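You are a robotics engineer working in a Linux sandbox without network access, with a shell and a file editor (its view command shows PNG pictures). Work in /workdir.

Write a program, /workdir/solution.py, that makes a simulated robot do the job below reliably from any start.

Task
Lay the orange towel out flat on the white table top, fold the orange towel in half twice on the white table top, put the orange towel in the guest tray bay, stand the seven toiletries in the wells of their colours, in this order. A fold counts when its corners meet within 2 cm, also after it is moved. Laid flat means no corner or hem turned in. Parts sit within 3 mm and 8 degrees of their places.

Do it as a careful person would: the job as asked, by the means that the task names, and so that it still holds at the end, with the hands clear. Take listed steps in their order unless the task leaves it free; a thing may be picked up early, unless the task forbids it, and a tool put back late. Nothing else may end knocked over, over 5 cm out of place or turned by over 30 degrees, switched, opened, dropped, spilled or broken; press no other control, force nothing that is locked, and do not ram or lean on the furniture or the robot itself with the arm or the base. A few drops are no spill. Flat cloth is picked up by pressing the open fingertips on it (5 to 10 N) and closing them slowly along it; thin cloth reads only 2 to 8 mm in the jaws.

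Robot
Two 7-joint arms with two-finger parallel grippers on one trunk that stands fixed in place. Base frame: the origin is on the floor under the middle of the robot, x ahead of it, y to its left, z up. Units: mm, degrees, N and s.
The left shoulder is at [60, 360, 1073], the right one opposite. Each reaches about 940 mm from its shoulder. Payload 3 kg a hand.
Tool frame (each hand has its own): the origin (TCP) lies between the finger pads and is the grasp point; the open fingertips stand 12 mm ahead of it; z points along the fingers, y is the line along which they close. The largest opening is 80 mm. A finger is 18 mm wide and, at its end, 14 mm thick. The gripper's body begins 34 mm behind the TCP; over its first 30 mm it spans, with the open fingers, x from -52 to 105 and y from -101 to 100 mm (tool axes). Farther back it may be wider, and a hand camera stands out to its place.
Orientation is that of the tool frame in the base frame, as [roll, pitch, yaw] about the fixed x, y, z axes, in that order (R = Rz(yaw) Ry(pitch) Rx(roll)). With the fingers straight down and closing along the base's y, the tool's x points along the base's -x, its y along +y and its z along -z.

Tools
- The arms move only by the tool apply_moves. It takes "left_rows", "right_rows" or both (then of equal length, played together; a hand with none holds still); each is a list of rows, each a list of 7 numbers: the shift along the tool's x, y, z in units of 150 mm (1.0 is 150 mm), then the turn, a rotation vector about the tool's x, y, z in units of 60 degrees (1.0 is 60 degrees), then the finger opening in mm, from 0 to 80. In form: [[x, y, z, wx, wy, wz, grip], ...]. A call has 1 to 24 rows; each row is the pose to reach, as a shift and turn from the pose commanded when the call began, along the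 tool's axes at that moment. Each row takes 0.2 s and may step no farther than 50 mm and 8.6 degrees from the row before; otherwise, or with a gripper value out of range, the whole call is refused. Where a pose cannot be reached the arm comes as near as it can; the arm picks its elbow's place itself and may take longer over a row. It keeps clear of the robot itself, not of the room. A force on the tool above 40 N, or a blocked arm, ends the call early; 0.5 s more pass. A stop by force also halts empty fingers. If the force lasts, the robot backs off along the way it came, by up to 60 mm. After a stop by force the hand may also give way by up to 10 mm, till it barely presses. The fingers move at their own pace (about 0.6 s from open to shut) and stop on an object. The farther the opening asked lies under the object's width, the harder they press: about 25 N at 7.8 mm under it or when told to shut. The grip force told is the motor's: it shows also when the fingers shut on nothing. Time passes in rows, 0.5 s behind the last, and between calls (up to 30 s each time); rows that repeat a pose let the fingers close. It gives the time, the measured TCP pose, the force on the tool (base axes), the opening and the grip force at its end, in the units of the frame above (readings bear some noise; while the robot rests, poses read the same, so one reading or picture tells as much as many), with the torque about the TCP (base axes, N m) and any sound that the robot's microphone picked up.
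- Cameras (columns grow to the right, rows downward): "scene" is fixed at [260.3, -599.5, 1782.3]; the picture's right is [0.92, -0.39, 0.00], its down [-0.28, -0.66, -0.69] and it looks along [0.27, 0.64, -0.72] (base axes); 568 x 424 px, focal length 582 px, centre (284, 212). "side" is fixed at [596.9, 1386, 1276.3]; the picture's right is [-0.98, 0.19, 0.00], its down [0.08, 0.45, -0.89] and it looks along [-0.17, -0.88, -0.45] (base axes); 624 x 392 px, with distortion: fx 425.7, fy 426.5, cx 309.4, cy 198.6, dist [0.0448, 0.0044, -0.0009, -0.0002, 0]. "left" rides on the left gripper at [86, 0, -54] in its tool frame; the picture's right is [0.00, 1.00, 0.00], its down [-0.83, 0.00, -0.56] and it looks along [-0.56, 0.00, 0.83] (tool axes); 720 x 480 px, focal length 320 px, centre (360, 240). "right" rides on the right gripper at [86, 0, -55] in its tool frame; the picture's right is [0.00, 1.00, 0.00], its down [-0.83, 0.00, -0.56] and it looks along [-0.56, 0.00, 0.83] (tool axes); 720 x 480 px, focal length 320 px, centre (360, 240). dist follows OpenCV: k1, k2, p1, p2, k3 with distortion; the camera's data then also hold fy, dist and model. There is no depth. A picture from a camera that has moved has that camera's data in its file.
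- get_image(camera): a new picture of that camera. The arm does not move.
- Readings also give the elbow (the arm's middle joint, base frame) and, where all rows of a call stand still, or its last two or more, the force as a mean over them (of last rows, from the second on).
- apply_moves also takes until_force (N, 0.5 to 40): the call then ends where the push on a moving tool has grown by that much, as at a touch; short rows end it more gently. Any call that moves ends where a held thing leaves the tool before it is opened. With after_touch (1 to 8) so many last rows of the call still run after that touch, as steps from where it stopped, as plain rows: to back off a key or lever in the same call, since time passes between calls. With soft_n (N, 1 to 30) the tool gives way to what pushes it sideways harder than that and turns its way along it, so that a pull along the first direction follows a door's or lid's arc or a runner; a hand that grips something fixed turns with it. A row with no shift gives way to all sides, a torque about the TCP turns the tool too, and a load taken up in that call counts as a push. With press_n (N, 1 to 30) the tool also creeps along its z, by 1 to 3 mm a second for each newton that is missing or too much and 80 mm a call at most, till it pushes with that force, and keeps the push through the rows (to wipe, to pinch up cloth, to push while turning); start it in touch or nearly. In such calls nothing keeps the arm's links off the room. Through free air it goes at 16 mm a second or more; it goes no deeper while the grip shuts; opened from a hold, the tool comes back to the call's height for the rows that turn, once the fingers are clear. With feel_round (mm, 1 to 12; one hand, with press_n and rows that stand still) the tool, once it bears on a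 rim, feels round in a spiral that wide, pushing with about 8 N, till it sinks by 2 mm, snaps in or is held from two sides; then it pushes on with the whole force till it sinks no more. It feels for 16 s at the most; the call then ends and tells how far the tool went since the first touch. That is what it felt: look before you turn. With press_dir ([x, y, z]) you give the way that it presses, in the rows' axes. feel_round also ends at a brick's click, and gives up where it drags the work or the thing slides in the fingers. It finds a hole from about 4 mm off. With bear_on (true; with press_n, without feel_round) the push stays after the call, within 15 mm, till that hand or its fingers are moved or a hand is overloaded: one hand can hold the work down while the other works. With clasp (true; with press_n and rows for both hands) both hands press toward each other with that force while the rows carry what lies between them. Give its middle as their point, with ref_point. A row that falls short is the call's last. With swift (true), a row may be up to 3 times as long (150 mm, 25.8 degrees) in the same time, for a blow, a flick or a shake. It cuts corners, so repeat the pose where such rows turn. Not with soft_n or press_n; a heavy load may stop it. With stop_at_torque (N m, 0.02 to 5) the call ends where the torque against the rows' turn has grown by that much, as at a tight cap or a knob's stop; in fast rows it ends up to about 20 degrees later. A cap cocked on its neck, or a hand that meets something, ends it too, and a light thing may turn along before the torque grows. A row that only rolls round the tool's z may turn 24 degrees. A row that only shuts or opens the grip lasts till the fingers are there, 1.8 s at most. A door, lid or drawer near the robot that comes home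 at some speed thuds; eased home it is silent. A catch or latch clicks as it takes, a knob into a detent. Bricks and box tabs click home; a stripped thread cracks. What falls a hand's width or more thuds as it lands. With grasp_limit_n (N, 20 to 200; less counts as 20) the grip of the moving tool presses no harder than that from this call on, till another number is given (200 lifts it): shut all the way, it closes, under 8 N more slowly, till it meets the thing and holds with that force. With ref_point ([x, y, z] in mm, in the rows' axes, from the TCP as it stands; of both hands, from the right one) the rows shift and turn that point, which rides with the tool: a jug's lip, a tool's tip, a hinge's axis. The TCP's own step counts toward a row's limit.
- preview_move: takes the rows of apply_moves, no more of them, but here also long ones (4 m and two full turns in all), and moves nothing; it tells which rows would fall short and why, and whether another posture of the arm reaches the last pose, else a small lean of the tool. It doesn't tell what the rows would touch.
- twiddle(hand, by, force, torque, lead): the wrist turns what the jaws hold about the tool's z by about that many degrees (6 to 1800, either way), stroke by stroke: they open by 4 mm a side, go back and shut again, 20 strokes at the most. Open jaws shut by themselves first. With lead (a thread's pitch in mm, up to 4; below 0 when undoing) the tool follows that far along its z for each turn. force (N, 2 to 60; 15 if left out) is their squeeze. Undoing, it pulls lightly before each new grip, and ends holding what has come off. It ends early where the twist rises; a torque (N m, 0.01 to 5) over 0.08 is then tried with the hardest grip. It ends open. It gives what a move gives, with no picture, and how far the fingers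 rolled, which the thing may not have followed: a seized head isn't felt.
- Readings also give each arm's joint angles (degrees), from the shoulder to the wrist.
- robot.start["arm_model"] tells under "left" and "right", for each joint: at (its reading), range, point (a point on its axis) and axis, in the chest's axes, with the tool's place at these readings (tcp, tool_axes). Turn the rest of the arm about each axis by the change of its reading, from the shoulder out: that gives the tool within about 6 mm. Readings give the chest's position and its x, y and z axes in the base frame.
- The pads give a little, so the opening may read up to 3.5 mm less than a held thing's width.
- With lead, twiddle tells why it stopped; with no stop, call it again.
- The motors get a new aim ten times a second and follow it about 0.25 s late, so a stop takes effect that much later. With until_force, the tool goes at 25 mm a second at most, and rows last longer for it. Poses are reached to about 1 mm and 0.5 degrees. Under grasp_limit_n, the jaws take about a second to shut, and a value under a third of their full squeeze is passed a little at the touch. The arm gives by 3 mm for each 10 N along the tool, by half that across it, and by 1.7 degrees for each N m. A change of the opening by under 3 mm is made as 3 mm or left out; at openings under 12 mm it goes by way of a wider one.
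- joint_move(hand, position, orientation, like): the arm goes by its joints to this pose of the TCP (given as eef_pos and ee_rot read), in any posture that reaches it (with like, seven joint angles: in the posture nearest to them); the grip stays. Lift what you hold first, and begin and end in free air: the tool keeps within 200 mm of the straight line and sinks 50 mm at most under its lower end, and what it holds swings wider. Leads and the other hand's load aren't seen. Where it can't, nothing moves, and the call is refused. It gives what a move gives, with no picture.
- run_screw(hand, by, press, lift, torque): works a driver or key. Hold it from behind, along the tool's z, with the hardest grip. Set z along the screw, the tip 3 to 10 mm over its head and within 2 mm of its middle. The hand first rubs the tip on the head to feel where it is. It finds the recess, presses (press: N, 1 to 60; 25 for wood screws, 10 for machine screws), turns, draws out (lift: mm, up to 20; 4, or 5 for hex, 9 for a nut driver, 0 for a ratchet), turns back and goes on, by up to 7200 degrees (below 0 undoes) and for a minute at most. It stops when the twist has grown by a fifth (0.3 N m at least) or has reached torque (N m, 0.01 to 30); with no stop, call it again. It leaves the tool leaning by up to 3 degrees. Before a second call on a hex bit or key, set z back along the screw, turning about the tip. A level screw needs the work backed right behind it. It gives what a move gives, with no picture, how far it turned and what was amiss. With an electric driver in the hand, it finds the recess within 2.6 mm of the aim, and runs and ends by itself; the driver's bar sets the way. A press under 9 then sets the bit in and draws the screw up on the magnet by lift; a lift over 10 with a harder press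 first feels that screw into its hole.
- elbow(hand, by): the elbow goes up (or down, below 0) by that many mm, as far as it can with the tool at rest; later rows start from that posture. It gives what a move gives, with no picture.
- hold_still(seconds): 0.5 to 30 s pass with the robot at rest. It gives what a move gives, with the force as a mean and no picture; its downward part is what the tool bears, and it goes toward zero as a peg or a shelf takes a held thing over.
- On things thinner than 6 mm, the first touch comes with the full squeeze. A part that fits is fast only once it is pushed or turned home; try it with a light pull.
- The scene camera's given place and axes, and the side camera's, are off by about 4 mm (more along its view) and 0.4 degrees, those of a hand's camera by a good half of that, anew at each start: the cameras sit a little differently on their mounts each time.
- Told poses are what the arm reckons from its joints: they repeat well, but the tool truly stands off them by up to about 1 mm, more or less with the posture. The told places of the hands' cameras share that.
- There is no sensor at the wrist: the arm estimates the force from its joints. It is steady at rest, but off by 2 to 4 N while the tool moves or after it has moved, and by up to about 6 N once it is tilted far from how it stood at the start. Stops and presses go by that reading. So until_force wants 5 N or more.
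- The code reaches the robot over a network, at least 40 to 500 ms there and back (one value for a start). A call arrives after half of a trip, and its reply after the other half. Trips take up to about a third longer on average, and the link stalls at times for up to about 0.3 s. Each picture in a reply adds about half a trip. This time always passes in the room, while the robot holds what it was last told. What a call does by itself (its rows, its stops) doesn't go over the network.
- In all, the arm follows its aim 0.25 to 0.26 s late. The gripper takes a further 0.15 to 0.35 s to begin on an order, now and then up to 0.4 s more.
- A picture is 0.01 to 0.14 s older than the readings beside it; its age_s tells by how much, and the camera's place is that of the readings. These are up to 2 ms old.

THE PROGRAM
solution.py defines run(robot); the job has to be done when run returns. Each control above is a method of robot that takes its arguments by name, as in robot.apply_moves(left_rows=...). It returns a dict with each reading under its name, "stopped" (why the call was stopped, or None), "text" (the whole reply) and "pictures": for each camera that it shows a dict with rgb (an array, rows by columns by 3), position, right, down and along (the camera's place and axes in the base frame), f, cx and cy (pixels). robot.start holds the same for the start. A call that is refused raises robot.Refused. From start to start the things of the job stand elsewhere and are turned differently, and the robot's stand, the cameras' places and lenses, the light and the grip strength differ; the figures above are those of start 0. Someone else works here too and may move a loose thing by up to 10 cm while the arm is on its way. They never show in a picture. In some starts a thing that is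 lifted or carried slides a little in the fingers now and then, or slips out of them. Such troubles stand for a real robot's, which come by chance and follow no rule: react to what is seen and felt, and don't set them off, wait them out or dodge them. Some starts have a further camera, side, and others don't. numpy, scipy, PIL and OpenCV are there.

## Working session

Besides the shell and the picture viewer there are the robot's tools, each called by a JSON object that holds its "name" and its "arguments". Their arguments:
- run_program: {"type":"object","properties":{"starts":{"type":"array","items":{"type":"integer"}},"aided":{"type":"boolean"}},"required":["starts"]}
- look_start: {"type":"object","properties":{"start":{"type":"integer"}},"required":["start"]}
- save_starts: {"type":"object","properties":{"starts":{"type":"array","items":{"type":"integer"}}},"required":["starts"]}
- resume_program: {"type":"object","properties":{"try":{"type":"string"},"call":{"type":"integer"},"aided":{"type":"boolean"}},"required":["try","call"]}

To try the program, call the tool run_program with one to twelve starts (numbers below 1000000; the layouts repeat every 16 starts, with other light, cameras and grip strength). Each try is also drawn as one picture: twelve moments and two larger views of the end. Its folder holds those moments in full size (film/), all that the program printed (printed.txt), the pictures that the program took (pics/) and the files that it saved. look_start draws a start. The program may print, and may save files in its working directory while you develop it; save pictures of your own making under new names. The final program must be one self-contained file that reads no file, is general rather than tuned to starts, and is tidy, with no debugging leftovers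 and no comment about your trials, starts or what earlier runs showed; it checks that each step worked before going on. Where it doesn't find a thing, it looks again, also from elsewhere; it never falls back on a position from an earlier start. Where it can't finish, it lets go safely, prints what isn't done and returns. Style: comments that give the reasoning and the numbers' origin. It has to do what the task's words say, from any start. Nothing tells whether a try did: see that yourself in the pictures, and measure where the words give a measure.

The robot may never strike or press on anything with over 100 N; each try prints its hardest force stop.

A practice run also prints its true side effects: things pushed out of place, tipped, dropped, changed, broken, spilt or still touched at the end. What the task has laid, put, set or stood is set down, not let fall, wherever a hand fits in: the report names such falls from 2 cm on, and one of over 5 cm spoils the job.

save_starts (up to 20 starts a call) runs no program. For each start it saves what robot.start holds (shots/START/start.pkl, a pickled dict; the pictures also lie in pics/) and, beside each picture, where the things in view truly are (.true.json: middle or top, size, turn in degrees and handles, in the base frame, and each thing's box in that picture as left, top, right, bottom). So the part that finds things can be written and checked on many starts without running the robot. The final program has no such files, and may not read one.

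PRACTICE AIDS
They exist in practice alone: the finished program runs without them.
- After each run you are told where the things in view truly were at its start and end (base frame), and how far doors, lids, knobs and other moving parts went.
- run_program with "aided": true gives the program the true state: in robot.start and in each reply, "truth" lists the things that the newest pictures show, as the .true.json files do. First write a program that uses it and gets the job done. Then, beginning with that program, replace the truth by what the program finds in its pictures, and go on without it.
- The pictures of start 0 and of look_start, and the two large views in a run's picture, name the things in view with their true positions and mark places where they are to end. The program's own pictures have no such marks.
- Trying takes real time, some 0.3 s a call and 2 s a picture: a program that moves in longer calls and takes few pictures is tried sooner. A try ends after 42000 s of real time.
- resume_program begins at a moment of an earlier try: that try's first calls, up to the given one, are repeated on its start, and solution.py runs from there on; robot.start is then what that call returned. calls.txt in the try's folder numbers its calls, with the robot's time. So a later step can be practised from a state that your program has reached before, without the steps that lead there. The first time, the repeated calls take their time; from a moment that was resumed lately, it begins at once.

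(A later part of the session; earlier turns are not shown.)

```bash
cd /workdir && cat p/c_room.py p/d_outline.py; cat p/t_full.py; cat build.sh final.sh
```

```text
# ---------------------------------------------------------------- the room

class Room:
    """What is known of the table, the tray and the bottles, kept up to date from the pictures."""

    def __init__(self, arms):
        self.arms = arms
        self.loose = {}         # name -> (foot, axis) of the bottles that are not in their wells
        self.cloth = np.zeros((0, 3))       # points on the towel while it is on the table
        self.site = None        # the near right corner of the place kept free for laying out the towel
        self.bay_top = Tray.FLOOR
        self.upset = set()      # names of the bottles that may have fallen over
        self.mirages = []       # places where a closer look showed no lying bottle after all
        self.seated = set()     # names of the bottles that are in their wells
        self.tray = None
        self.near = self.far = self.left = self.right = None    # the table's edges
        self.bare_wall = np.array([])       # values of y at which nothing hangs on the wall

    def survey(self):
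        """Finds the tray, the table's edges and the bottles."""
        arms, pictures = self.arms, []
        for x, y, height in ((420, 280, 480), (480, 200, 520), (400, 480, 520)):
            arms.move({hand: [arms.viewpoint((x, y * SIDE[hand]), height, 12)] * 2 for hand in HANDS})
            pictures += [arms.picture(hand) for hand in HANDS]
            self.tray = next(filter(None, map(Tray.find, pictures)), None)
            if self.tray is None:
                continue
            # The search for each edge starts on the table, just outside the tray.
            low, high = self.tray.outline().min(0), self.tray.outline().max(0)
            self.near = table_edge(pictures, 0, self.tray.centre[0], -1, (high[1] + 30, high[1] + 600))
            self.left = table_edge(pictures, 1, high[1] + 50, 1, (low[0], high[0] + 200))
            self.right = table_edge(pictures, 1, low[1] - 25, -1, (low[0], high[0] + 200))
            if None not in (self.near, self.left, self.right):
                break
        else:
            raise Trouble('the tray or the edges of the table were not found')
        pictures += self.scan()
        self.far = table_edge(pictures, 0, high[0] + 50, 1, (self.right + 30, self.left - 30))
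        if self.far is None:
            raise Trouble('the far edge of the table was not found')
        arms.wall = self.far
        # The hand towel hangs down to about the bottles' caps; where it isn't seen to be absent, it counts as there.
        ys = np.arange(self.right - 100, self.left + 100, 10.)
        strip = grid(ys, TABLE + np.arange(100, 160., 10), self.far - WALL_FITTINGS + 10)[..., [2, 0, 1]]
        seen = sum(p.sample(p.clear, strip).sum(1) for p in pictures)
        blue = sum(p.sample(p.clear * p.colour('pale blue'), strip).sum(1) for p in pictures)
        self.bare_wall = ys[ndimage.binary_erosion((seen > 1.5) & (blue < .25 * seen), iterations=3)]

    def find_tray(self):
        """Looks for the tray again, where it was and then round about."""
        for shift in ((0, 0), (0, -120), (0, 120), (100, 0)):
            x, y = self.tray.centre + shift
            tray = Tray.find(self.arms.look('right' if y < 60 else 'left', (max(x - 110, 380), y), 480, 12))
            if tray is not None:
                self.tray = tray
                return
        raise Trouble('the tray was not found')

    def scan(self):
        """Looks along the table for the bottles, from more places while one is in doubt. Returns the pictures."""
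        pictures, best = [], {}
        x = min(self.near + 215, 560)
        views = [(x, self.right + along, 330, 35) for along in (170, 390, 610)]
        views += [(x - 70, self.right + along, 400, 8) for along in (230, 520)]
        views += [(x + 50, self.right + along, 300, 25) for along in (500, 280, 80)]
        views += [(x - 20, self.right + 850, 420, 20)]
        for x, y, height, pitch in views:
            sure = {name for name, sighting in best.items() if SCORE(sighting) > .65}
            if len(pictures) >= 3 and sure | self.seated == BOTTLES.keys():
                break
            pictures.append(self.arms.look('right' if y < 60 else 'left', (x, y), height, pitch))
            for name, sighting in self.sightings(pictures[-1]).items():
                best[name] = max(sighting, best.get(name, sighting), key=SCORE)
        # A place known from close by is better than a sighting from afar, unless the bottle has moved.
        for name, (foot, axis, score) in best.items():
            if name not in self.loose or score > .65 and norm(foot - self.loose[name][0]) > 20:
                self.loose[name] = foot, axis
        return pictures

    def floor(self, xy):
        """The height of what a bottle would rest on: table, tray, or the towel in the bay."""
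        uv = self.tray.local(xy)
        in_bay = np.all(np.abs(uv - Tray.BAY) < Tray.BAY_HALF, axis=-1)
        return np.where(in_bay, self.bay_top, np.where(np.all(np.abs(uv) < Tray.HALF, axis=-1), Tray.RIM, TABLE))

    def places(self, step, margin=10):
        """A grid of points on the table and the tray."""
        far = self.far or self.near + 700
        xy = grid(np.arange(self.near + margin, far - margin, step),
                  np.arange(self.right + margin, self.left - margin, step), 0)[..., :2]
        return raised(xy, self.floor(xy))

    def crowds(self, xy, site, margin=0):
        """Whether a bottle here is in the way of the towel, laid out from this site, or of the hands working on it.

        The hands stand out by about 100 along their closing line and 120 with the camera.
        """
        x, y = (xy - site + [-margin, margin]).T
        beyond, beside = np.abs(self.tray.local(xy) - Tray.BAY - [0, 24]).T - margin    # from the hand in the bay
        return (x < WIDTH + 60) & (y > -140) | (x < WIDTH + 135) & (y > -60) | (beyond < 250) & (beside < 68)

    def free_spots(self, near):
        """Places on the table with room for the hand all round, the nearest first."""
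        spots = self.places(30, 90).reshape(-1, 3)
        off_tray = np.any(np.abs(self.tray.local(spots[:, :2])) > Tray.HALF + 60, axis=1)
        spots = spots[off_tray & (spots[:, 0] < self.far - 120)]
        if self.site is not None:
            spots = spots[~self.crowds(spots[:, :2], self.site, 20)]
        crowd = np.linalg.norm(spots[:, None, :2] - self.obstacles()[::5, :2], axis=-1).min(1)
        return spots[np.argsort(np.linalg.norm(spots[:, :2] - near, axis=1) + 8 * np.maximum(110 - crowd, 0)
                                + 3 * np.maximum(spots[:, 0] - self.far + 170, 0))]

    def unhidden(self, picture):
        """A mask that leaves out the seated bottles."""
        mask = np.ones_like(picture.clear)
        for name in self.seated:
            picture.cover(mask, BOTTLES[name].body(self.tray.seat(name)), 2)
        return mask

    def sightings(self, picture):
        """Name -> (foot, axis, score) of the loose bottles that the picture shows, standing or lying."""
        places, found, ignore = self.places(3).reshape(-1, 3), {}, self.unhidden(picture)
        for index in range(7):
            picture.cover(ignore, self.tray.patch(index).reshape(-1, 3), 0)
        for name in sorted(BOTTLES.keys() - self.seated, key='white'.__eq__):
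            bottle, mask = BOTTLES[name], ignore.copy()
            best = bottle.find(picture, places, UP, mask)
            if name == 'white' and best[2] < .75:       # the labels of the others are white too, but fit less well
                for other, (foot, axis, _) in found.items():
                    picture.cover(mask, BOTTLES[other].body(foot, axis), 0)
                best = bottle.find(picture, places, UP, mask)
            if best[2] < .8 and name in self.upset:
                real = np.all([np.linalg.norm(places - place, axis=1) > 60 for place in self.mirages + [0]], axis=0)
                best = max(best, bottle.find_lying(picture, places[real], mask), key=SCORE)
            if best[2] > (.54 if best[1][2] > .5 else .48):
                found[name] = best
        return found

    def confirm(self, picture, name, ways=(1,)):
        """Corrects the places of the bottles from a close picture, which must show the named one as it was."""
        foot, axis = self.loose.pop(name)
        seen = {other: sighting[:2] for other, sighting in self.sightings(picture).items() if sighting[2] > .62}
        self.loose.update({other: place for other, place in seen.items() if place[1][2] > .5 or other == name})
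        stands = name in seen and seen[name][1][2] > .5
        if axis[2] < .5 and not stands:
            *place, score = BOTTLES[name].fit_lying(picture, foot, axis, ways)
            log('   lying', *place, score)
            if score > .55 or score > .45 and name not in seen:
                self.loose[name] = tuple(place)
                return
            self.mirages.append(foot + axis * BOTTLES[name].height / 2)
        if axis[2] < .5 or not stands:
            self.upset.add(name)
            raise Trouble(f'the {name} bottle is not where it was')

    def check_wells(self):
        """Finds out which bottles stand in their wells, from beside the row, where a wrong height would show."""
        spot = self.tray.point([0, Tray.WELL + 85])
        picture = self.arms.look('right', spot, 320, 0, easy_yaw('right', spot, self.tray.angle + 90))
        tray = self.tray.refined(picture, 6, ignore=self.unhidden(picture))
        if tray.match < .35:
            raise Trouble('the tray is not where it was')
        self.tray, self.seated = tray, set()
        for name, bottle in BOTTLES.items():
            seat = tray.seat(name)
            feet = grid(*(seat[:2, None] + np.arange(-12, 13, 2.)), seat[2]).reshape(-1, 3)
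            foot, _, score = bottle.find(picture, feet, span=(WELL_DEPTH + 10, 99))
            log('   well', name, foot - seat, score)
            if score > .4 and norm(foot - seat) < 4:    # from here, a bottle on the rim would seem 6 off
                self.seated.add(name)
                self.loose.pop(name, None)

    def obstacles(self, without=None, cloth=True):
        """Points on all the bottles but one, on the tray's rim and on the towel."""
        bodies = [BOTTLES[name].body(*place) for name, place in self.loose.items() if name != without]
        bodies += [BOTTLES[name].body(self.tray.seat(name)) for name in self.seated]
        corners = self.tray.point((Tray.HALF - 4) * [[1, 1], [1, -1], [-1, -1], [-1, 1]])
        rim = raised(np.linspace(corners, np.roll(corners, 1, axis=0), 25).reshape(-1, 2), Tray.RIM)
        return np.vstack(bodies + [rim] + [self.cloth] * cloth)

    def clearance(self, pose, obstacles):
        """The least distance of the hand from the obstacles, the wall, the tray and, but for the fingers, the table."""
        turn, boxes = axes(pose), np.array(HAND_BOXES + finger_boxes(pose[6]), float)
        local = ((obstacles - pose[:3]) @ turn)[:, None]
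        outside = np.maximum(boxes[..., 0] - local, local - boxes[..., 1])
        gap = np.min(np.linalg.norm(np.maximum(outside, 0), axis=-1) + np.minimum(outside.max(-1), 0))
        corners = hand_corners(pose)
        x, y, z = corners.reshape(-1, 3).T
        # The hand towel hangs free, so it may be brushed where a bottle stands right under it.
        hung = (z > TABLE + 85) & (np.abs(y[:, None] - np.append(self.bare_wall, np.inf)).min(1) > 6)
        soft = np.where(hung, (self.far - x - WALL_FITTINGS + 28) / 2, np.inf)
        body = corners[:len(HAND_BOXES)].reshape(-1, 3)
        over_tray = np.all(np.abs(self.tray.local(body[:, :2])) < Tray.HALF + 25, axis=1)
        height = body[:, 2] - np.where(over_tray, max(Tray.RIM, self.bay_top), TABLE)
        return min(gap, self.arms.wall_room(corners), soft.min(), height.min())

# ---------------------------------------------------------------- the towel as seen from above

# `sides` point along the outline and `inward` between them; `bend` is how far the outline strays from the sides.
Corner = collections.namedtuple('Corner', 'point angle sides inward bend')


class Outline:
    """The towel in one picture, drawn on a level plane with a 1 mm grid."""

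    def __init__(self, picture, room, z=TABLE + LAYER):
        self.origin = np.array([room.near - 40, room.right])
        points = grid(np.arange(self.origin[0], room.far), np.arange(room.right, room.left + 10), z)
        self.rgb, seen = picture.sample(picture.rgb, points), picture.sample(picture.clear, points) > .99
        orange = ndimage.binary_opening((picture.sample(picture.colour('towel'), points) > .5) & seen, iterations=2)
        self.mask = ndimage.binary_fill_holes(largest(orange))
        self.area = self.mask.sum() / (WIDTH * LENGTH)      # as a share of the flat towel's
        if self.area < .02:
            raise Trouble('the towel is not in view')
        self.points = points[self.mask][:, :2]
        self.centre = self.points.mean(0)
        self.unseen = ndimage.binary_dilation(~seen, iterations=4)
        self.whole = not np.any(self.mask & self.unseen)
        # The contour runs anticlockwise in steps of 1 mm.
        line = max(cv2.findContours(self.mask.astype(np.uint8), cv2.RETR_EXTERNAL, cv2.CHAIN_APPROX_NONE)[0], key=len)
        line = ndimage.gaussian_filter1d(line[:, 0, ::-1].astype(float), 1.2, axis=0, mode='wrap')
        line = line if cv2.contourArea(line.astype(np.float32), True) > 0 else line[::-1]
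        run = np.cumsum(np.linalg.norm(line - np.roll(line, 1, axis=0), axis=1))
        line = np.stack([np.interp(np.arange(run[-1]), run, v, period=run[-1]) for v in line.T], 1)
        self.contour = self.origin + line
        self.corners = [corner for corner in self.find_corners()
                        if corner.point[0] > room.near and corner.point[1] < room.left]

    def at(self, image, xy):
        return ndimage.map_coordinates(image, np.moveaxis(xy - self.origin, -1, 0), order=1, mode='nearest')

    def angles(self, arm):
        """The inner angle at each point of the contour, judged over `arm` to either side."""
        back, ahead = (np.roll(self.contour, by, axis=0) - self.contour for by in (arm, -arm))
        return (bearing(back.T) - bearing(ahead.T)) % 360

    def find_corners(self, arm=32):
        """Where the outline bends most sharply."""
        angles, corners = self.angles(arm), []
        for i in np.nonzero((angles == ndimage.minimum_filter1d(angles, 41, mode='wrap')) & (angles < 130))[0]:
            if self.at(self.unseen, self.contour[i:i + 1])[0]:
                continue
            # Blur rounds the tip, so the corner is taken where its two sides would meet.
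            sides = [self.contour.take(i + way * np.arange(6, arm + 6), axis=0, mode='wrap') for way in (-1, 1)]
            a, b = (unit(side[-8:].mean(0) - side[:8].mean(0)) for side in sides)
            bend = max(np.ptp(side @ normal(u)) for side, u in zip(sides, (a, b)))
            levels = [side.mean(0) @ normal(u) for side, u in zip(sides, (a, b))]
            point = np.linalg.lstsq([normal(a), normal(b)], levels, rcond=None)[0]
            if norm(point - self.contour[i]) > 6:
                point, bend = self.contour[i], bend + 3
            corners.append(Corner(point, (bearing(a) - bearing(b)) % 360, (a, b), unit(a + b), bend))
        return corners

    def edge(self, start, end):
        """The share of the way between two points along which a hem or its shadow shows."""
        along = unit(end - start)
        offsets = grid(np.arange(20, norm(end - start) - 20), np.arange(-30, 31.), 0)
        band = start + offsets[..., :2] @ np.array([along, normal(along)])
        light = self.at(self.rgb[..., 0] + self.rgb[..., 2], band)
        steps = np.abs(ndimage.gaussian_filter(np.log(light + .02), (5, 1.2), order=(0, 1)))[::4]
        best = np.zeros(steps.shape[1])
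        # The best path that strays by 1 mm in 4 at most; a hem changes the light by 3 % a millimetre or more.
        for row in np.minimum(steps / .03, 1):
            best = ndimage.maximum_filter1d(best, 3) + row
        return best.max() / len(steps)
def spread_of(tag):
    T = SPY[0].truth.get('orange towel')
    if T is None: return log('STAGE', tag, SPY[0].n)
    K = np.array(T['own_corners'], float)
    d = np.linalg.norm(K[:, None, :2] - K[None, :, :2], axis=-1); d = np.sort(d[np.triu_indices(4, 1)]).round().astype(int).tolist()
    log('RESULT', tag, SPY[0].n, 0, T['lies_open'] if tag == 'flat' else d[:2] if tag == 'fold1' else d[-1], K.astype(int).tolist())
def hook(name, tag):
    f = getattr(Folder, name)
    def g(*a, **k):
        try: r = f(*a, **k)
        except Trouble:
            spread_of('bay' if tag == 'bay' else 'fail'); raise
        spread_of(tag); return r
    setattr(Folder, name, g)
for name, tag in (('lay_flat', 'flat'), ('fold_lengthwise', 'fold1'), ('fold_across', 'fold2'), ('carry', 'bay')): hook(name, tag)
final_run = run
def run(robot):
    SPY[0] = Spy(robot)
    try: final_run(SPY[0])
    except Exception as e:
        log(traceback.format_exc()); print('CRASH', repr(e))
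#!/bin/bash
cd /workdir; cat p/a_arms.py p/b_see.py p/c_room.py p/d_outline.py p/e_bottles.py p/f_*.py p/t_dev.py $1 > solution.py; python3 lint.py solution.py | grep undefined; python3 -c "import ast;ast.parse(open('solution.py').read())"
#!/bin/bash
# the final build: the parts without their logging lines
cd /workdir; cat p/a_arms.py p/b_see.py p/c_room.py p/d_outline.py p/e_bottles.py p/f_towel.py | python3 -c "
import sys,re
s=''.join(l for l in sys.stdin if not re.match(r'\s*(log|show)\(',l))
s=re.sub(r'\n+(\n# ------)',r'\n\n\1',s)
s=re.sub(r'except Trouble as trouble:\n((?:(?!.*\btrouble\b).*\n){2})',r'except Trouble:\n\1',s)
open('${1:-solution.py}','w').write(s)"
python3 lint.py ${1:-solution.py}; python3 -c "import ast;ast.parse(open('${1:-solution.py}').read())"; awk 'length>120{print FNR": "length": "$0}' ${1:-solution.py}; grep -n "SPY\|P\[" ${1:-solution.py}
```

```bash
cd /workdir && ls runs/084_start160/ && cat runs/084_start160/printed.txt | head -20 && grep -v PREVIEW runs/084_start160/log.txt | cut -c1-220 | head -120; cat p/t_dev.py; cat ref2.py
```

```text
calls.txt
film
film.png
log.txt
o_034.jpg
o_047.jpg
o_056.jpg
o_071.jpg
o_091.jpg
o_111.jpg
o_127.jpg
o_133.jpg
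o_134.jpg
o_143.jpg
o_144.jpg
o_149.jpg
o_154.jpg
o_160.jpg
o_168.jpg
o_172.jpg
o_184.jpg
o_192.jpg
o_194.jpg
o_216.jpg
o_226.jpg
o_239.jpg
o_247.jpg
o_260.jpg
o_278.jpg
o_296.jpg
o_319.jpg
o_322.jpg
o_323.jpg
o_332.jpg
o_333.jpg
o_341.jpg
o_343.jpg
o_349.jpg
o_357.jpg
o_364.jpg
o_376.jpg
o_384.jpg
o_386.jpg
o_408.jpg
o_418.jpg
o_430.jpg
o_438.jpg
o_451.jpg
o_459.jpg
o_472.jpg
o_480.jpg
o_493.jpg
o_508.jpg
o_516.jpg
o_529.jpg
o_538.jpg
o_551.jpg
o_560.jpg
o_562.jpg
o_572.jpg
o_581.jpg
o_586.jpg
o_596.jpg
o_601.jpg
o_614.jpg
o_633.jpg
o_649.jpg
o_672.jpg
o_675.jpg
o_676.jpg
o_685.jpg
o_686.jpg
o_694.jpg
o_696.jpg
o_703.jpg
o_711.jpg
o_715.jpg
o_727.jpg
o_738.jpg
o_740.jpg
o_759.jpg
o_769.jpg
o_781.jpg
o_789.jpg
o_801.jpg
o_815.jpg
o_837.jpg
o_857.jpg
o_860.jpg
o_861.jpg
o_870.jpg
o_871.jpg
o_879.jpg
o_881.jpg
o_887.jpg
o_895.jpg
o_902.jpg
pics
printed.txt
solution.py
Starting the towel over, since the corners have come apart.
Starting the towel over, since the corners have come apart.
Starting the towel over, since the arm was stopped: stopped in row 1 (left hand): the force on the tool passed its limit at 40 N (the readings are from after the stop); the commanded pose is now the measured one.
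Starting the towel over, since the corners have come apart.
Starting the towel over, since the arm fell short of its aim.
Not done: the towel is not lying folded in the bay.
[1] hold_ 1s t=1.2 {'seconds': 0.5} 
[2] apply 2s t=4.1  L [ 479.1  279.6 1137.7] [180. -22. 180.] F [0.3 0.  0. ] gap 80.0 [-16 -10  23 116   6  95   6] R [ 479.1 -280.3 1137.5] [-180.  -22. -180.] F [-0.6 -1.  -1.2] gap 80.0 [ 25  -9 -14 116   2  95  11] 
[3] get_i 1s t=None {'camera': 'left'} 
[4] get_i 2s t=None {'camera': 'right'} 
[5] apply 1s t=7.2  L [ 539.1  200.3 1177.5] [ 180.  -22. -180.] F [-0.5 -0.3 -0.8] gap 80.0 [-11   5  28  95   4 102  18] R [ 538.7 -199.6 1177.6] [-180.  -22. -180.] F [-0.5  0.3 -1.3] gap 80.0 [ 27   4 -12  95   7 102
[6] get_i 1s t=None {'camera': 'left'} 
[7] get_i 1s t=None {'camera': 'right'} 
[8] apply 2s t=11.3  L [ 457.8  480.5 1177.8] [ 180.  -22. -180.] F [-0.4 -1.   0.1] gap 80.0 [-25 -12  10 114  -4 100 -16] R [ 458.9 -480.7 1178. ] [-180.  -22. -180.] F [-0.3  1.6 -0.3] gap 80.0 [ 17 -13 -28 113 -10 10
[9] get_i 1s t=None {'camera': 'left'} 
[10] get_i 1s t=None {'camera': 'right'} 
[11] apply 2s t=16.3  R [ 539.7  -90.6 1016.9] [-180.    1. -180.] F [-0.3 -1.8  0.4] gap 80.0 [ 32   3  -3 123   0  53  29] 
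[12] get_i 1s t=None {'camera': 'right'} 
[13] apply 3s t=22.6  R [ 339.2 -679.5 1018.9] [-180.   -0.  180.] F [ 0.8 -1.   0.3] gap 80.0 [  3 -27 -50 145 -25  56 -29] 
[14] apply 2s t=25.9  L [ 539.9  128.4 1017.5] [ 180.    1. -180.] F [-0.7 -0.5 -1. ] gap 80.0 [-10   1  36 126  -1  52  27] 
[15] get_i 1s t=None {'camera': 'left'} 
[16] apply 2s t=30.2  L [ 540.1  350.7 1017. ] [-180.    1.  180.] F [-1.1 -0.9 -1.3] gap 80.0 [-19  -9  20 137   4  51  -2] 
[17] get_i 1s t=None {'camera': 'left'} 
[18] apply 2s t=34.9  L [ 340.2  680.2 1019.8] [-180.    0.  180.] F [ 0.7 -0.1 -0.9] gap 80.0 [-40 -18  -9 145  -3  52 -47] 
[19] apply 3s t=40.1  R [ 437.2  -30.8 1054.2] [180. -26. 180.] F [ 0.2 -0.2  0.5] gap 80.0 [ 33   6   3 112  15  84  31] 
[20] get_i 1s t=None {'camera': 'right'} 
[21] apply 3s t=46.4  R [ 342.  -679.7 1020.4] [-180.    0. -180.] F [ 0.7 -1.2  0.2] gap 80.0 [  2 -26 -49 144 -24  56 -30] 
[22] apply 2s t=50.0  L [ 436.7  258.5 1053.1] [180. -26. 180.] F [ 0.9 -0.4 -0.4] gap 80.0 [-20 -12  30 130  10  86   6] 
[23] get_i 1s t=None {'camera': 'left'} 
[24] apply 2s t=53.8  L [579.7 238.9 973.6] [180.  -9. 180.] F [-0.5  0.1 -1. ] gap 80.0 [-18  10  31 120  -4  60  16] 
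[25] get_i 1s t=None {'camera': 'left'} 
[26] apply 3s t=59.5  L [ 340.1  679.9 1017.9] [-180.    0.  180.] F [ 0.2  0.2 -1.2] gap 80.0 [-44 -17  -5 146  -1  52 -48] 
[27] apply 3s t=64.6  R [578.9  20.  973.7] [ 180.   -9. -180.] F [ 0.8  0.7 -1. ] gap 80.0 [40 26 -5 96  8 66 30] 
[28] get_i 1s t=None {'camera': 'right'} 
[29] apply 2s t=68.4  R [ 579.4 -180.8  973. ] [ 180.   -9. -180.] F [ 1.7  0.4 -0.2] gap 80.0 [ 29  11 -11 118   6  60  14] 
[30] get_i 1s t=None {'camera': 'right'} 
[31] apply 2s t=72.9  L [ 502.1  590.5 1085. ] [-180.  -14.  180.] F [ 0.  -0.5 -1. ] gap 80.0 [-34  -1   9 116  -6  78 -24] 
[32] get_i 1s t=None {'camera': 'left'} 
[33] apply 2s t=77.1  L [ 502.   503.8 1084.2] [ 180.  -26. -180.] F [0.2 0.9 0. ] gap 80.0 [-28   1  13 113  -7  92 -13] 
[34] get_i 1s t=None {'camera': 'left'} 
   outline [501.4 468. ] area 0.26 True [([409.0, 442.0], 34, 4.9), ([471.0, 350.0], 143, 9.2), ([599.0, 478.0], 99, 7.6), ([556.0, 605.0], 83, 0.8), ([379.0, 516.0], 89, 1.4)]
site [273.6 228.9] ['yellow']
[35] apply 3s t=82.6  R [ 339.7 -678.2 1021.6] [-180.    0.  180.] F [ 0.6  0.9 -1. ] gap 80.0 [  0 -26 -47 145 -23  56 -31] 
[36] apply 2s t=86.6  L [667.2 105.1 860.4] [-180.   -0. -180.] F [-0.5  0.7 -0.5] gap 80.0 [  2  37  23 101 -19  46  34] 
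[37] get_i 1s t=None {'camera': 'left'} 
[38] apply 1s t=89.0  L [669.2 102.3 859.4] [180.   0. 180.] F [-0.2  0.3 -0.7] gap 48.0 [  2  37  23 101 -20  46  35] 
[39] apply 2s t=92.3 {'until_force': 6} L [669.7 102.7 799.8] [180.   0. 180.] F [ 0.3 -0.5  0.6] gap 48.0 [  3  44  22 100 -24  41  37] 
[40] apply 2s t=94.5  L [669.6 102.8 799.7] [180.   0. 180.] F [ 0.3 -0.4  0.6] gap 28.0 [  3  44  22 100 -24  41  37] 
[41] apply 6s t=100.4  L [ 628.  -170.8  821.3] [180.   0. 180.] F [ 0.3  0.  -1.4] gap 28.0 [ 31  63  20  59 -21  61  51] 
     TRUTH yellow conditioner miniature [626.0, -170.0, 803.0] 0
[42] apply 3s t=103.2 {'until_force': 5} L [ 629.  -170.6  799.6] [180.   0. 180.] F [ 0.1 -0.6 -0.8] gap 28.0 [ 32  66  20  58 -21  60  51] row 10 (left hand): the force on the tool changed by as much as was asked
     TRUTH yellow conditioner miniature [627.0, -170.0, 782.0] 0
[43] apply 1s t=104.6 {'until_force': 5} L [ 629.2 -170.8  799.6] [180.   0. 180.] F [-0.2 -1.  -0.5] gap 28.0 [ 32  66  20  57 -21  60  51] row 3 (left hand): the force on the tool changed by as much as was asked
[44] apply 1s t=106.3  L [ 628.6 -170.8  801. ] [180.   0. 180.] F [ 0.3 -0.7 -0.8] gap 38.0 [ 32  66  20  58 -21  60  51] 
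[45] apply 1s t=108.3  L [ 628.7 -170.4  889.6] [180.   0. 180.] F [-1.   0.5 -0.4] gap 38.0 [ 31  57  21  59 -19  66  50] 
[46] apply 2s t=112.9  L [ 552.9  468.4 1083.3] [-180.  -26.  180.] F [-0.4 -0.2  0.7] gap 80.0 [-21   9  11 103  -6  94  -9] 
[47] get_i 1s t=None {'camera': 'left'} 
   outline [499.1 469.5] area 0.26 True [([401.0, 447.0], 67, 12.3), ([603.0, 474.0], 100, 4.5), ([555.0, 605.0], 83, 0.8), ([377.0, 516.0], 85, 1.4)]
[48] apply 2s t=116.9  L [554.  580.8 889.9] [-180.   -0.  116.] F [-1.2  0.1 -0.1] gap 50.0 [-33  15   9 129  -4  36 -85] 
[49] apply 3s t=118.8  L [554.5 579.8 769.9] [-180.    0.  116.] F [-0.8 -0.6 -0.3] gap 50.0 [-33  31   8 127 -11  23 -81] 
[50] apply 8s t=121.0 {'until_force': 6} L [555.  580.3 756.4] [-180.    0.  116.] F [-1.7 -0.9  1.1] gap 50.0 [-33  33   8 126 -11  22 -80] row 5 (left hand): the force on the tool changed by as much as was asked
     TRUTH [[431, 429, 743], [515, 356, 743], [553, 605, 744], [364, 475, 743]] 0.28 814.0
[51] apply 5s t=122.4 {'press_n': 7} L [555.3 580.3 755.7] [-180.    0.  116.] F [-2.2 -1.2  6.1] gap 50.2 [-33  34   8 126 -11  22 -80] 
     TRUTH [[431, 429, 743], [515, 356, 743], [553, 605, 745], [364, 475, 743]] 0.28 814.0
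[52] apply 10s t=125.7 {'press_n': 7} L [555.1 579.9 755.8] [-180.    0.  116.] F [-2.9 -1.1  6.7] gap 4.8 [-33  33   8 126 -11  22 -80] 
     TRUTH [[431, 429, 743], [515, 356, 743], [550, 602, 746], [356, 491, 743]] 0.28 815.0
[53] apply 20s t=130.9  L [ 398.2  268.4 1295. ] [180.  -0.  90.] F [-0.4  0.2 -2.4] gap 4.5 [-25 -40  25 118  16  99 -93] 
     TRUTH [[375, 218, 759], [411, 367, 883], [402, 290, 1285], [338, 316, 1024]] 0.1 1296.0
[54] apply 18s t=136.3  L [464.2 829.2 774.8] [180.   0.  90.] F [-1.5 -1.  -1.7] gap 4.5 [ -50   39    0  110    0   31 -139] 
     TRUTH [[310, 321, 743], [459, 474, 743], [467, 851, 764], [454, 687, 743]] 0.49 776.0
[55] apply 24s t=142.8  R [ 404.   252.3 1088. ] [180. -15. 180.] F [ 0.7 -1.2 -2.8] gap 80.0 [45 36 19 65  2 87 61] 
     TRUTH [[310, 321, 743], [459, 474, 743], [468, 850, 763], [454, 687, 743]] 0.49 775.0
[56] get_i 2s t=None {'camera': 'right'} 
     TRUTH [[310, 321, 743], [459, 474, 743], [467, 850, 763], [454, 687, 743]] 0.49 776.0
   outline [414.6 521.3] area 0.45 False [([300.0, 326.0], 38, 7.5), ([535.0, 471.0], 115, 2.2)]
   kite [299.9 326.1] 528.76 False 23.88
[57] apply 19s t=149.1  R [312.1 348.  890.2] [180.  -0. -90.] F [ 1.  -0.4  0.1] gap 49.0 [ 34  70  65  68 -61  76   4] 
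[58] apply 5s t=151.0  R [311.4 349.  768.9] [180.  -0. -89.] F [ 0.3 -1.   0.3] gap 49.0 [ 37  79  59  65 -65  68   4] 
[59] apply 8s t=153.2 {'until_force': 6} R [311.6 348.9 756.9] [-180.    0.  -89.] F [ 0.  -1.3  2.1] gap 48.8 [ 38  80  58  65 -66  66   4] row 5 (right hand): the force on the tool changed by as much as was asked
     TRUTH [[309, 321, 743], [459, 474, 743], [467, 850, 764], [454, 687, 743]] 0.48 776.0
[60] apply 5s t=154.7 {'press_n': 7} R [311.5 348.9 755.8] [-180.    0.  -89.] F [-0.7 -1.3  5.8] gap 48.8 [ 38  80  58  65 -66  66   4] 
     TRUTH [[310, 321, 743], [459, 474, 743], [467, 850, 764], [454, 687, 743]] 0.48 776.0
[61] apply 15s t=158.4 {'press_n': 7} R [313.  348.6 755.8] [-180.    0.  -90.] F [ 1.5 -0.5  6.2] gap 8.5 [ 38  80  58  65 -66  66   4] 
     TRUTH [[309, 318, 743], [455, 472, 743], [467, 850, 764], [454, 687, 743]] 0.47 776.0
[62] apply 9s t=160.3  L [464.  829.1 795.5] [180.   0.  90.] F [-1.7 -0.8 -0.9] gap 4.5 [ -50   36    1  111    0   33 -139] R [312.1 348.7 795.9] [180.  -0. -89.] F [-0.3  0.1 -1.7] gap 8.5 [ 37  76  59  66 -63  69   3
     TRUTH [[309, 318, 783], [453, 472, 743], [467, 851, 784], [453, 687, 743]] 0.45 806.0
[63] apply 16s t=163.9  L [ 608.1  712.1 1041.3] [180.   0.  90.] F [ 0.1  0.6 -1.5] gap 4.5 [ -38   19    6   97   -2   64 -121] R [ 609.7  225.4 1039.8] [-175.    5.  -90.] F [ 1.9 -0.1 -1.3] gap 8.2 [ 22  64  63  45 -
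     TRUTH [[608, 196, 1023], [600, 328, 829], [611, 734, 1030], [570, 597, 800]] 0.22 1050.0
[64] apply 17s t=167.8  L [299.3 711.6 770. ] [180.  -0.  90.] F [-0.6 -0.1 -0.9] gap 4.5 [ -56   20    0  149    1   10 -147] R [298.3 221.9 771.7] [180.  -0. -90.] F [1.2 0.2 2.1] gap 8.2 [ 15  67  60 102 -70  58  15] 
     TRUTH [[301, 194, 769], [502, 315, 743], [303, 734, 759], [526, 589, 743]] 0.58 781.0
[65] apply 25s t=174.2  L [298.8 712.6 855.2] [180.  -0.  90.] F [ 0.3  0.5 -1. ] gap 24.5 [ -56    5    0  152    0   23 -146] R [298.6 222.5 857.1] [180.  -0. -90.] F [-0.7 -1.5  0.8] gap 25.2 [ 11  60  68 104 -63  64 
     TRUTH [[291, 198, 762], [502, 315, 743], [302, 743, 759], [526, 589, 743]] 0.61 767.0
[66] apply 1s t=175.4  R [298.6 222.6 886.8] [180.  -0. -90.] F [-1.4 -0.4  0.6] gap 25.2 [ 10  59  71 105 -61  66  12] 
[67] apply 1s t=177.5  R [299.2 224.  966.8] [180.  -0. -90.] F [ 1.5 -0.3  0.2] gap 25.2 [  7  54  78 102 -56  73  10] 
[68] joint 2s t=181.5 {'hand': 'right', 'position': [364.05591591021545, -55.94408408978461, 1000.0], 'orientation': [180, 0, 180], 'like': [45.0, -10, 0, 140, 0, 50, 45.0]} R [ 364.2  -56.1 1000.2] [ 180.    0. -180.] F
[69] apply 2s t=185.7  R [ 338.2 -679.3 1019.4] [-180.    0.  180.] F [-0.5 -1.  -0.6] gap 79.5 [  7 -30 -54 144 -29  58 -26] 
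[70] apply 2s t=189.8  L [ 473.9  467.  1079.6] [ 180.  -26. -180.] F [-1.   0.2 -0.6] gap 79.5 [-42  -6  29 121  -3  90 -13] 
[71] get_i 1s t=None {'camera': 'left'} 
   outline [376.1 461.5] area 0.61 True [([275.0, 180.0], 33, 9.3), ([505.0, 312.0], 92, 1.4), ([529.0, 590.0], 94, 0.7), ([292.0, 749.0], 24, 4.8)]
   pair [528.6 589.7] [274.5 180.4] edge 0.52 cost 49.57
   pair [291.6 748.8] [504.7 312.4] edge 1.0 cost 30.96
[72] apply 4s t=196.9  L [304.7 702.2 905.5] [-178.   -1.  121.] F [-1.2 -0.5 -0.4] gap 52.5 [ -56   -4    2  151   -3   34 -110] R [468.4 243.1 900.4] [-175.  -18.  -15.] F [ 1.1 -2.2  0. ] gap 51.5 [ 67  39 -10  92 -14
[73] apply 1s t=198.5  L [290.3 724.2 889.6] [-180.    0.  116.] F [-0.7  0.5  0.1] gap 49.5 [ -57    0   -1  150    0   30 -122] R [480.6 326.6 889.7] [-180.  -20.    1.] F [-1.1 -2.3  0.6] gap 51.5 [  65   56   -6   63
[74] apply 2s t=200.4  L [289.7 724.1 769.3] [-180.    0.  116.] F [-0.2 -0.1 -0.3] gap 49.5 [ -57   21    0  148    1   11 -122] R [480.7 327.4 771.5] [-180.  -20.    1.] F [ 1.9 -1.9  1.1] gap 51.5 [  65   68   -6   57
[75] apply 4s t=202.2 {'until_force': 6} L [290.  723.8 752.8] [-180.    0.  116.] F [-1.3  1.4 -1.5] gap 49.5 [ -57   24    0  147    1    9 -122] 
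[76] apply 40s t=214.4  L [290.  723.7 752.9] [-180.    0.  116.] F [-1.4  1.5 -1.9] gap 5.0 [ -57   24    0  147    1    9 -122] 
     TRUTH [[291, 198, 762], [503, 316, 743], [285, 734, 764], [523, 593, 743]] 0.6 769.0
[77] apply 9s t=216.8 {'until_force': 6} R [480.8 328.1 757.9] [-180.  -20.    1.] F [ 1.7 -2.6  4.8] gap 48.8 [  64   70   -6   56  -18   45 -106] 
     TRUTH [[291, 198, 762], [503, 317, 743], [285, 734, 764], [523, 593, 743]] 0.6 769.0
[78] apply 6s t=218.2 {'press_n': 7} R [481.  328.4 757.5] [-180.  -20.    1.] F [ 0.5 -4.   7.3] gap 48.5 [  64   70   -6   56  -18   45 -106] 
     TRUTH [[291, 198, 762], [503, 318, 743], [285, 734, 764], [523, 593, 743]] 0.6 769.0
[79] apply 14s t=221.9 {'press_n': 7} R [481.4 330.  757.7] [-179.  -20.    1.] F [ 1.9 -0.9  8.1] gap 4.5 [  64   71   -6   55  -18   45 -106] 
     TRUTH [[291, 198, 763], [503, 327, 745], [288, 728, 764], [522, 593, 743]] 0.58 769.0
[80] apply 5s t=223.6  L [290.4 722.8 799.7] [-180.    0.  116.] F [-0.1 -2.  -1.8] gap 5.0 [ -57   15    0  150    0   15 -122] R [481.8 327.7 795.1] [-176.   -3.    1.] F [-0.4  1.4  0.1] gap 4.5 [  55   69    7   50  
     TRUTH [[291, 198, 762], [499, 326, 776], [288, 728, 810], [517, 597, 743]] 0.56 817.0
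[81] apply 20s t=229.3  L [ 233.8  681.8 1044.7] [180.   0.  90.] F [-0.4 -0.8 -0.7] gap 5.0 [ -10  -46  -48  151  -35   68 -123] R [ 235.2  252.7 1041.8] [180.  -1. -90.] F [ 1.4 -0.9  0. ] gap 4.2 [ 78  17  -4 100   1 
     TRUTH [[193, 236, 790], [234, 237, 1023], [234, 688, 1056], [219, 691, 799]] 0.15 1062.0
[82] apply 16s t=234.1  L [542.9 683.1 775.2] [-180.   -0.   90.] F [-1.  -1.2 -1. ] gap 5.0 [   4   43  -37  116   44   36 -152] R [544.1 250.2 770. ] [180.  -1. -90.] F [ 0.7 -1.9  1.3] gap 4.2 [ 56  68  -7  54   8  58
     TRUTH [[282, 226, 743], [543, 235, 752], [543, 689, 786], [317, 699, 751]] 0.86 793.0
[83] apply 21s t=240.6  L [542.5 682.5 860.5] [-180.   -0.   90.] F [ 0.4  0.8 -1.4] gap 25.0 [  12   33  -46  119   36   42 -148] R [544.7 250.6 854.3] [180.  -1. -90.] F [ 0.6 -0.9  1.2] gap 25.2 [ 56  60  -8  58   7  
     TRUTH [[281, 226, 743], [568, 223, 743], [589, 677, 765], [316, 699, 751]] 0.94 767.0
[84] apply 4s t=246.4  R [ 343.3 -680.  1026.5] [-179.   -0. -180.] F [-1.1  1.  -0.5] gap 80.0 [  9 -31 -55 143 -30  59 -26] 
     TRUTH [[281, 226, 743], [568, 223, 743], [589, 678, 765], [316, 699, 751]] 0.94 767.0
[85] apply 3s t=250.4  L [ 473.5  467.5 1084.2] [ 180.  -26. -180.] F [ 1.   0.7 -1.4] gap 80.0 [  79   37 -104  119   20   95  -38] 
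[86] get_i 1s t=None {'camera': 'left'} 
[87] apply 1s t=252.4  L [ 473.3  467.9 1084. ] [ 180.  -26. -180.] F [ 1.   0.5 -1.2] gap 80.0 [  79   37 -104  119   21   95  -38] 

# ---- development only
import time, traceback
np.set_printoptions(precision=1, suppress=True, linewidth=250)
LOG = open('log.txt', 'w')
def log(*a): print(*[round(x, 2) if isinstance(x, float) else x for x in a], file=LOG, flush=True)
class Spy:
    def __init__(s, robot): s.r = robot; s.n = 0; s.truth = {t['name']: t for t in robot.start.get('truth', [])}; s.Refused = robot.Refused; s.start = robot.start
    def __getattr__(s, name):
        def call(**k):
            t = time.time(); r = getattr(s.r, name)(**k); s.n += 1
            hs = [h for h in HANDS if (h + '_rows' in k or k.get('hand') == h) and h + '_eef_pos' in r]
            o = [f'[{s.n}] {name[:5]} {time.time() - t:.0f}s t={r.get("time")}', {a: b for a, b in k.items() if 'rows' not in a and 'dir' not in a} or '']
            for h in hs: o += [h[0].upper(), np.array(r[h + '_eef_pos']), np.array(r[h + '_ee_rot']).round(), 'F', np.array(r[h + '_ft_force']), 'gap', r[h + '_finger_gap'], np.round(r[h + '_joint angles']).astype(int)]
            log(*o, (r.get('stopped') or '').split(';')[0][11:])
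            for t in r.get('truth', []):
                old = s.truth.get(t['name']); s.truth[t['name']] = t
                if t['name'] == 'orange towel':
                    if old is None or old['own_corners'] != t['own_corners']: log('     TRUTH', np.array(t['own_corners']).astype(int).tolist(), t['lies_open'], t['top_z'])
                elif old and 'centre' in old and 'centre' in t and 'towel' not in t['name'] and 'pyjama' not in t['name'] and norm(np.subtract(old['centre'], t['centre'])) > 1.5: log('     TRUTH', t['name'], t['centre'], t.get('tilt'))
            return r
        return call
def report(room):
    T = room.arms.robot.truth
    log('edges', room.near, room.far, room.right, room.left, 'tray', room.tray.centre, room.tray.angle, 'bare', room.bare_wall[[0, -1]] if len(room.bare_wall) else None, room.bare_wall[np.nonzero(np.diff(room.bare_wall) > 11)[0][:, None] + [0, 1]])
    for n, (xy, ax) in room.loose.items():
        t = [v for k, v in T.items() if k.startswith(n) and 'table' not in k]
        log('   ', n, xy, ax, xy[:2] - t[0]['centre'][:2] if t else '')
SHOWN = [0]; SPY = [None]
def show(o, pts=()):
    spy = SPY[0]
    im = np.ascontiguousarray(np.clip(o.rgb * 200, 0, 255).astype(np.uint8)[..., ::-1])
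    f = lambda p: tuple((np.array(p[:2]) - o.origin)[::-1].round().astype(int).tolist())
    for k in o.corners:
        cv2.circle(im, f(k.point), 6, (0, 255, 0), 1); cv2.putText(im, '%.0f/%.1f' % (k.angle, k.bend), f(k.point), 0, .6, (255, 0, 0), 2)
    for q in list(pts) + spy.truth.get('orange towel', {}).get('own_corners', []): cv2.circle(im, f(q), 3, (255, 0, 255), -1)
    lo = max(int(o.centre[1] - o.origin[1]) - 350, 0); lo = min(lo, im.shape[1] - 700)
    cv2.imwrite('o_%03d.jpg' % spy.n, im[:520, lo:lo + 700])
    log('   outline', o.centre, 'area', o.area, o.whole, [(k.point.round().tolist(), round(k.angle), round(float(k.bend), 1)) for k in o.corners])
import sys,re,glob,json,types,numpy as np
from dev import load,pic_of
src=''.join(open(f'p/{n}.py').read() for n in ('a_arms','b_see','c_room','d_outline','e_bottles','f_towel'))
G={'log':lambda*a:0,'show':lambda*a:0}; exec(src,G); unit=G['unit']; R=[]
for d in sorted(sum((glob.glob(f'runs/{r}_start*') for r in sys.argv[1:]),[])):
  txt=open(d+'/log.txt').read()
  for m in re.finditer(r'^RESULT flat \d+ .*? (\[\[.*?\]\])\n.*?^RESULT fold1 \d+ 0 .*? (\[\[.*?\]\])\n(.*?)^RESULT (fold2|fail) \d+ 0 .*? (\[\[.*?\]\])(.*?)^RESULT',txt,re.M|re.S):
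    F=np.array(json.loads(m[1]),float); i=np.argsort(F[:,1]); r=sorted(i[:2],key=lambda j:-F[j,0]); l=sorted(i[2:],key=lambda j:-F[j,0]); L=[r[0],r[1],l[1],l[0]]
    A=np.array(json.loads(m[2]),float)[L]; B=np.array(json.loads(m[5]),float)[L]
    E=re.findall(r'^\[(\d+)\] get_i[^\n]*\n(?:     [^\n]*\n)*   outline[^\n]*\n   end (\[\[.*?\]\]) (\[\[.*?\]\])',m[3]+m[6],re.M)
    if len(E)<3: continue
    row=[]
    for k,(n,f,df) in enumerate(E[:3]):
        old=np.array(json.loads(f)); end=old-np.array(json.loads(df)); along=unit((A[3]-A[0])[:2]); inward=-along if k==0 else along
        c=end.mean(0); me=types.SimpleNamespace(room=types.SimpleNamespace(near=c[0]-100,far=c[0]+150,right=c[1]-300,left=c[1]+300))
        new=G['Folder'].find_end(me,G['Picture'](load(pic_of(d,int(n)))),end,inward,5 if k==2 else 3); t=(A[3],A[0],B[0])[k][0]
        row+=[old[1,0]-t,new[1,0]-t]
    R.append(row)
R=np.array(R); np.set_printoptions(precision=1,suppress=True)
print(len(R),R.mean(0),R.std(0),R.min(0),R.max(0),sep='\n'); print('R-L old',np.sort(R[:,2]-R[:,0]).round(),'new',np.sort(R[:,3]-R[:,1]).round(),sep='\n')
```

```bash
cd /workdir && grep -v "PREVIEW\|TRUTH" runs/084_start160/log.txt | grep -n "RESULT\|TROUBLE\|   end\|sides\|over rim\|site\|short" | cut -c1-200 | head -90; python3 mont.py 084/160 2 1 160 168 2>&1 | tail -2; cat mont.py
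```

```text
36:site [273.6 228.9] ['yellow']
143:   sides [295.5 473.4 297.8 481.5] area 1.0
145:RESULT flat 127 0 0.99 [[277, 232, 743], [571, 235, 743], [573, 701, 743], [278, 710, 749]]
178:   sides [152.  483.9] fill 0.95
179:RESULT fold1 149 0 [4, 13] [[550, 233, 763], [554, 232, 743], [552, 708, 743], [557, 696, 748]]
186:   end [[410.0, 703.0], [557.0, 706.0]] [[2.0, -5.0], [-2.0, -2.0]]
194:   end [[407.0, 233.0], [539.0, 231.0]] [[-1.0, 9.0], [-21.0, 7.0]]
204:   sides [158.1 239. ] fill 0.93
205:RESULT fold2 168 0 19 [[552, 231, 760], [554, 230, 743], [535, 230, 767], [539, 224, 762]]
211:   end [[404.0, 234.0], [546.0, 220.0]] [[11.0, 6.0], [-5.0, -2.0]]
225:   sides [245.4 159.4] fill 0.95
228:   over rim [-26.7 -15.7] width 159.45 apart 29.29 notch 16.59
229:RESULT bay 186 0 23 [[546, 168, 759], [546, 172, 749], [552, 155, 769], [561, 155, 761]]
230:TROUBLE the corners have come apart
238:site [273.6 230.1] []
253:['right hand out of reach, approached as far as the arm can: row 12 (row 12: the arm is stretched; short by 16.0 mm and 1.0 degrees)']
255:TROUBLE the arm fell short of its aim
257:['right hand out of reach, approached as far as the arm can: row 1 (row 1: the arm is stretched; short by 8.0 mm and 1.0 degrees)']
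294:TROUBLE the kite shows no second corner
385:   sides [295.7 482.3 295.2 473.9] area 1.01
387:RESULT flat 319 0 1.0 [[264, 255, 745], [558, 238, 743], [566, 713, 743], [272, 726, 743]]
420:   sides [152.2 485.8] fill 0.95
421:RESULT fold1 341 0 [4, 12] [[538, 238, 760], [538, 242, 743], [539, 716, 743], [545, 706, 756]]
425:   end [[398.0, 712.0], [546.0, 715.0]] [[1.0, -6.0], [-3.0, -2.0]]
433:   end [[393.0, 243.0], [528.0, 235.0]] [[-3.0, 12.0], [-20.0, 4.0]]
443:   sides [158.3 240.4] fill 0.93
444:RESULT fold2 357 0 17 [[540, 233, 756], [538, 237, 743], [523, 237, 766], [527, 229, 755]]
453:   end [[391.0, 243.0], [535.0, 225.0]] [[11.0, 7.0], [-3.0, -3.0]]
467:   sides [238.9 164.5] fill 0.93
470:   over rim [-30.  -12.5] width 163.49 apart 14.84 notch 26.83
471:RESULT bay 378 0 32 [[542, 175, 752], [523, 178, 749], [546, 159, 770], [551, 162, 755]]
472:TROUBLE the corners have come apart
480:site [273.6 229.9] []
495:['right hand out of reach, approached as far as the arm can: row 12 (row 12: the arm is stretched; short by 21.0 mm and 1.0 degrees)']
497:TROUBLE the arm fell short of its aim
499:['right hand out of reach, approached as far as the arm can: row 1 (row 1: the arm is stretched; short by 12.0 mm and 1.0 degrees)']
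535:TROUBLE the kite shows no second corner
562:TROUBLE the kite shows no second corner
591:TROUBLE the kite shows no second corner
694:TROUBLE the arm was stopped: stopped in row 2 (left hand): the force on the tool passed its limit at 40 N (the readings are from after the stop); the commanded pose is now the measured one
697:RESULT fail 558 0 537 [[515, 597, 743], [312, 736, 743], [493, 325, 743], [278, 200, 747]]
698:TROUBLE the arm was stopped: stopped in row 1 (left hand): the force on the tool passed its limit at 40 N (the readings are from after the stop); the commanded pose is now the measured one
702:site [273.6 229.9] []
728:TROUBLE the kite shows no second corner
749:TROUBLE the kite shows no second corner
838:   sides [295.4 482.2 288.8 470.2] area 0.99
840:RESULT flat 672 0 0.98 [[566, 231, 743], [273, 240, 749], [274, 704, 748], [562, 708, 743]]
873:   sides [158.  481.7] fill 0.93
874:RESULT fold1 694 0 [5, 25] [[543, 226, 743], [538, 226, 749], [551, 680, 745], [540, 702, 743]]
878:   end [[405.0, 693.0], [550.0, 701.0]] [[7.0, -6.0], [-6.0, 2.0]]
887:   end [[400.0, 227.0], [532.0, 222.0]] [[2.0, 10.0], [-24.0, 5.0]]
897:   sides [165.8 238.6] fill 0.91
898:RESULT fold2 711 0 22 [[545, 223, 743], [539, 221, 748], [536, 231, 757], [523, 222, 766]]
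904:   end [[405.0, 223.0], [537.0, 219.0]] [[19.0, 0.0], [-14.0, 1.0]]
918:   sides [242.4 165.6] fill 0.93
921:   over rim [-35.7 -16.7] width 164.72 apart 19.47 notch 19.75
922:RESULT bay 729 0 30 [[563, 162, 749], [575, 144, 752], [565, 143, 763], [574, 134, 769]]
923:TROUBLE the corners have come apart
934:site [273.6 227.4] []
946:['right hand out of reach, approached as far as the arm can: row 12 (row 12: the arm is stretched; short by 12.0 mm and 1.0 degrees)']
948:TROUBLE the arm fell short of its aim
950:['right hand out of reach, approached as far as the arm can: row 1 (row 1: the arm is stretched; short by 20.0 mm and 2.0 degrees)']
987:TROUBLE the kite shows no second corner
1061:   sides [294.2 418.9 301.3 481.8] area 0.94
1085:   sides [294.6 483.7 295.9 470.5] area 1.0
1087:RESULT flat 857 0 0.98 [[272, 698, 743], [565, 698, 750], [559, 221, 743], [265, 231, 744]]
1120:   sides [154.4 483. ] fill 0.94
1121:RESULT fold1 879 0 [2, 16] [[551, 684, 754], [541, 696, 748], [536, 220, 743], [538, 220, 755]]
1125:   end [[402.0, 691.0], [551.0, 696.0]] [[4.0, -7.0], [-2.0, -1.0]]
1133:   end [[393.0, 225.0], [526.0, 220.0]] [[-1.0, 10.0], [-23.0, 5.0]]
1143:   sides [158.1 237.9] fill 0.93
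1144:RESULT fold2 895 0 23 [[524, 208, 755], [516, 213, 764], [537, 215, 743], [539, 215, 754]]
1153:   end [[390.0, 220.0], [529.0, 204.0]] [[12.0, 4.0], [-6.0, -1.0]]
1157:RESULT bay 904 0 23 [[524, 208, 755], [516, 213, 764], [537, 215, 743], [539, 215, 754]]
1158:TROUBLE the arm fell short of its aim
1163:TROUBLE the arm fell short of its aim
1187:   short 0.0
1204:   short 0.0
1223:   short 0.0
1244:   short 0.0
1263:   short 0.0
1282:   short 0.0
1301:   short 0.0
cv2.error: OpenCV(4.12.0) /io/opencv/modules/imgproc/src/resize.cpp:4208: error: (-215:Assertion failed) !ssize.empty() in function 'resize'

import sys,cv2,numpy as np
# mont.py run/start cols scale pic...
r,s=sys.argv[1].split('/'); cols=int(sys.argv[2]); k=float(sys.argv[3]); ims=[]
for n in sys.argv[4:]:
    im=cv2.resize(cv2.imread(f'runs/{r}_start{s}/pics/{n}.png'),None,fx=k,fy=k,interpolation=cv2.INTER_AREA)
    cv2.putText(im,n,(4,14),0,.5,(0,255,255),1); ims.append(im)
ims+= [ims[0]*0]*(-len(ims)%cols)
cv2.imwrite('/tmp/v.png',np.vstack([np.hstack(ims[i:i+cols]) for i in range(0,len(ims),cols)]))
```

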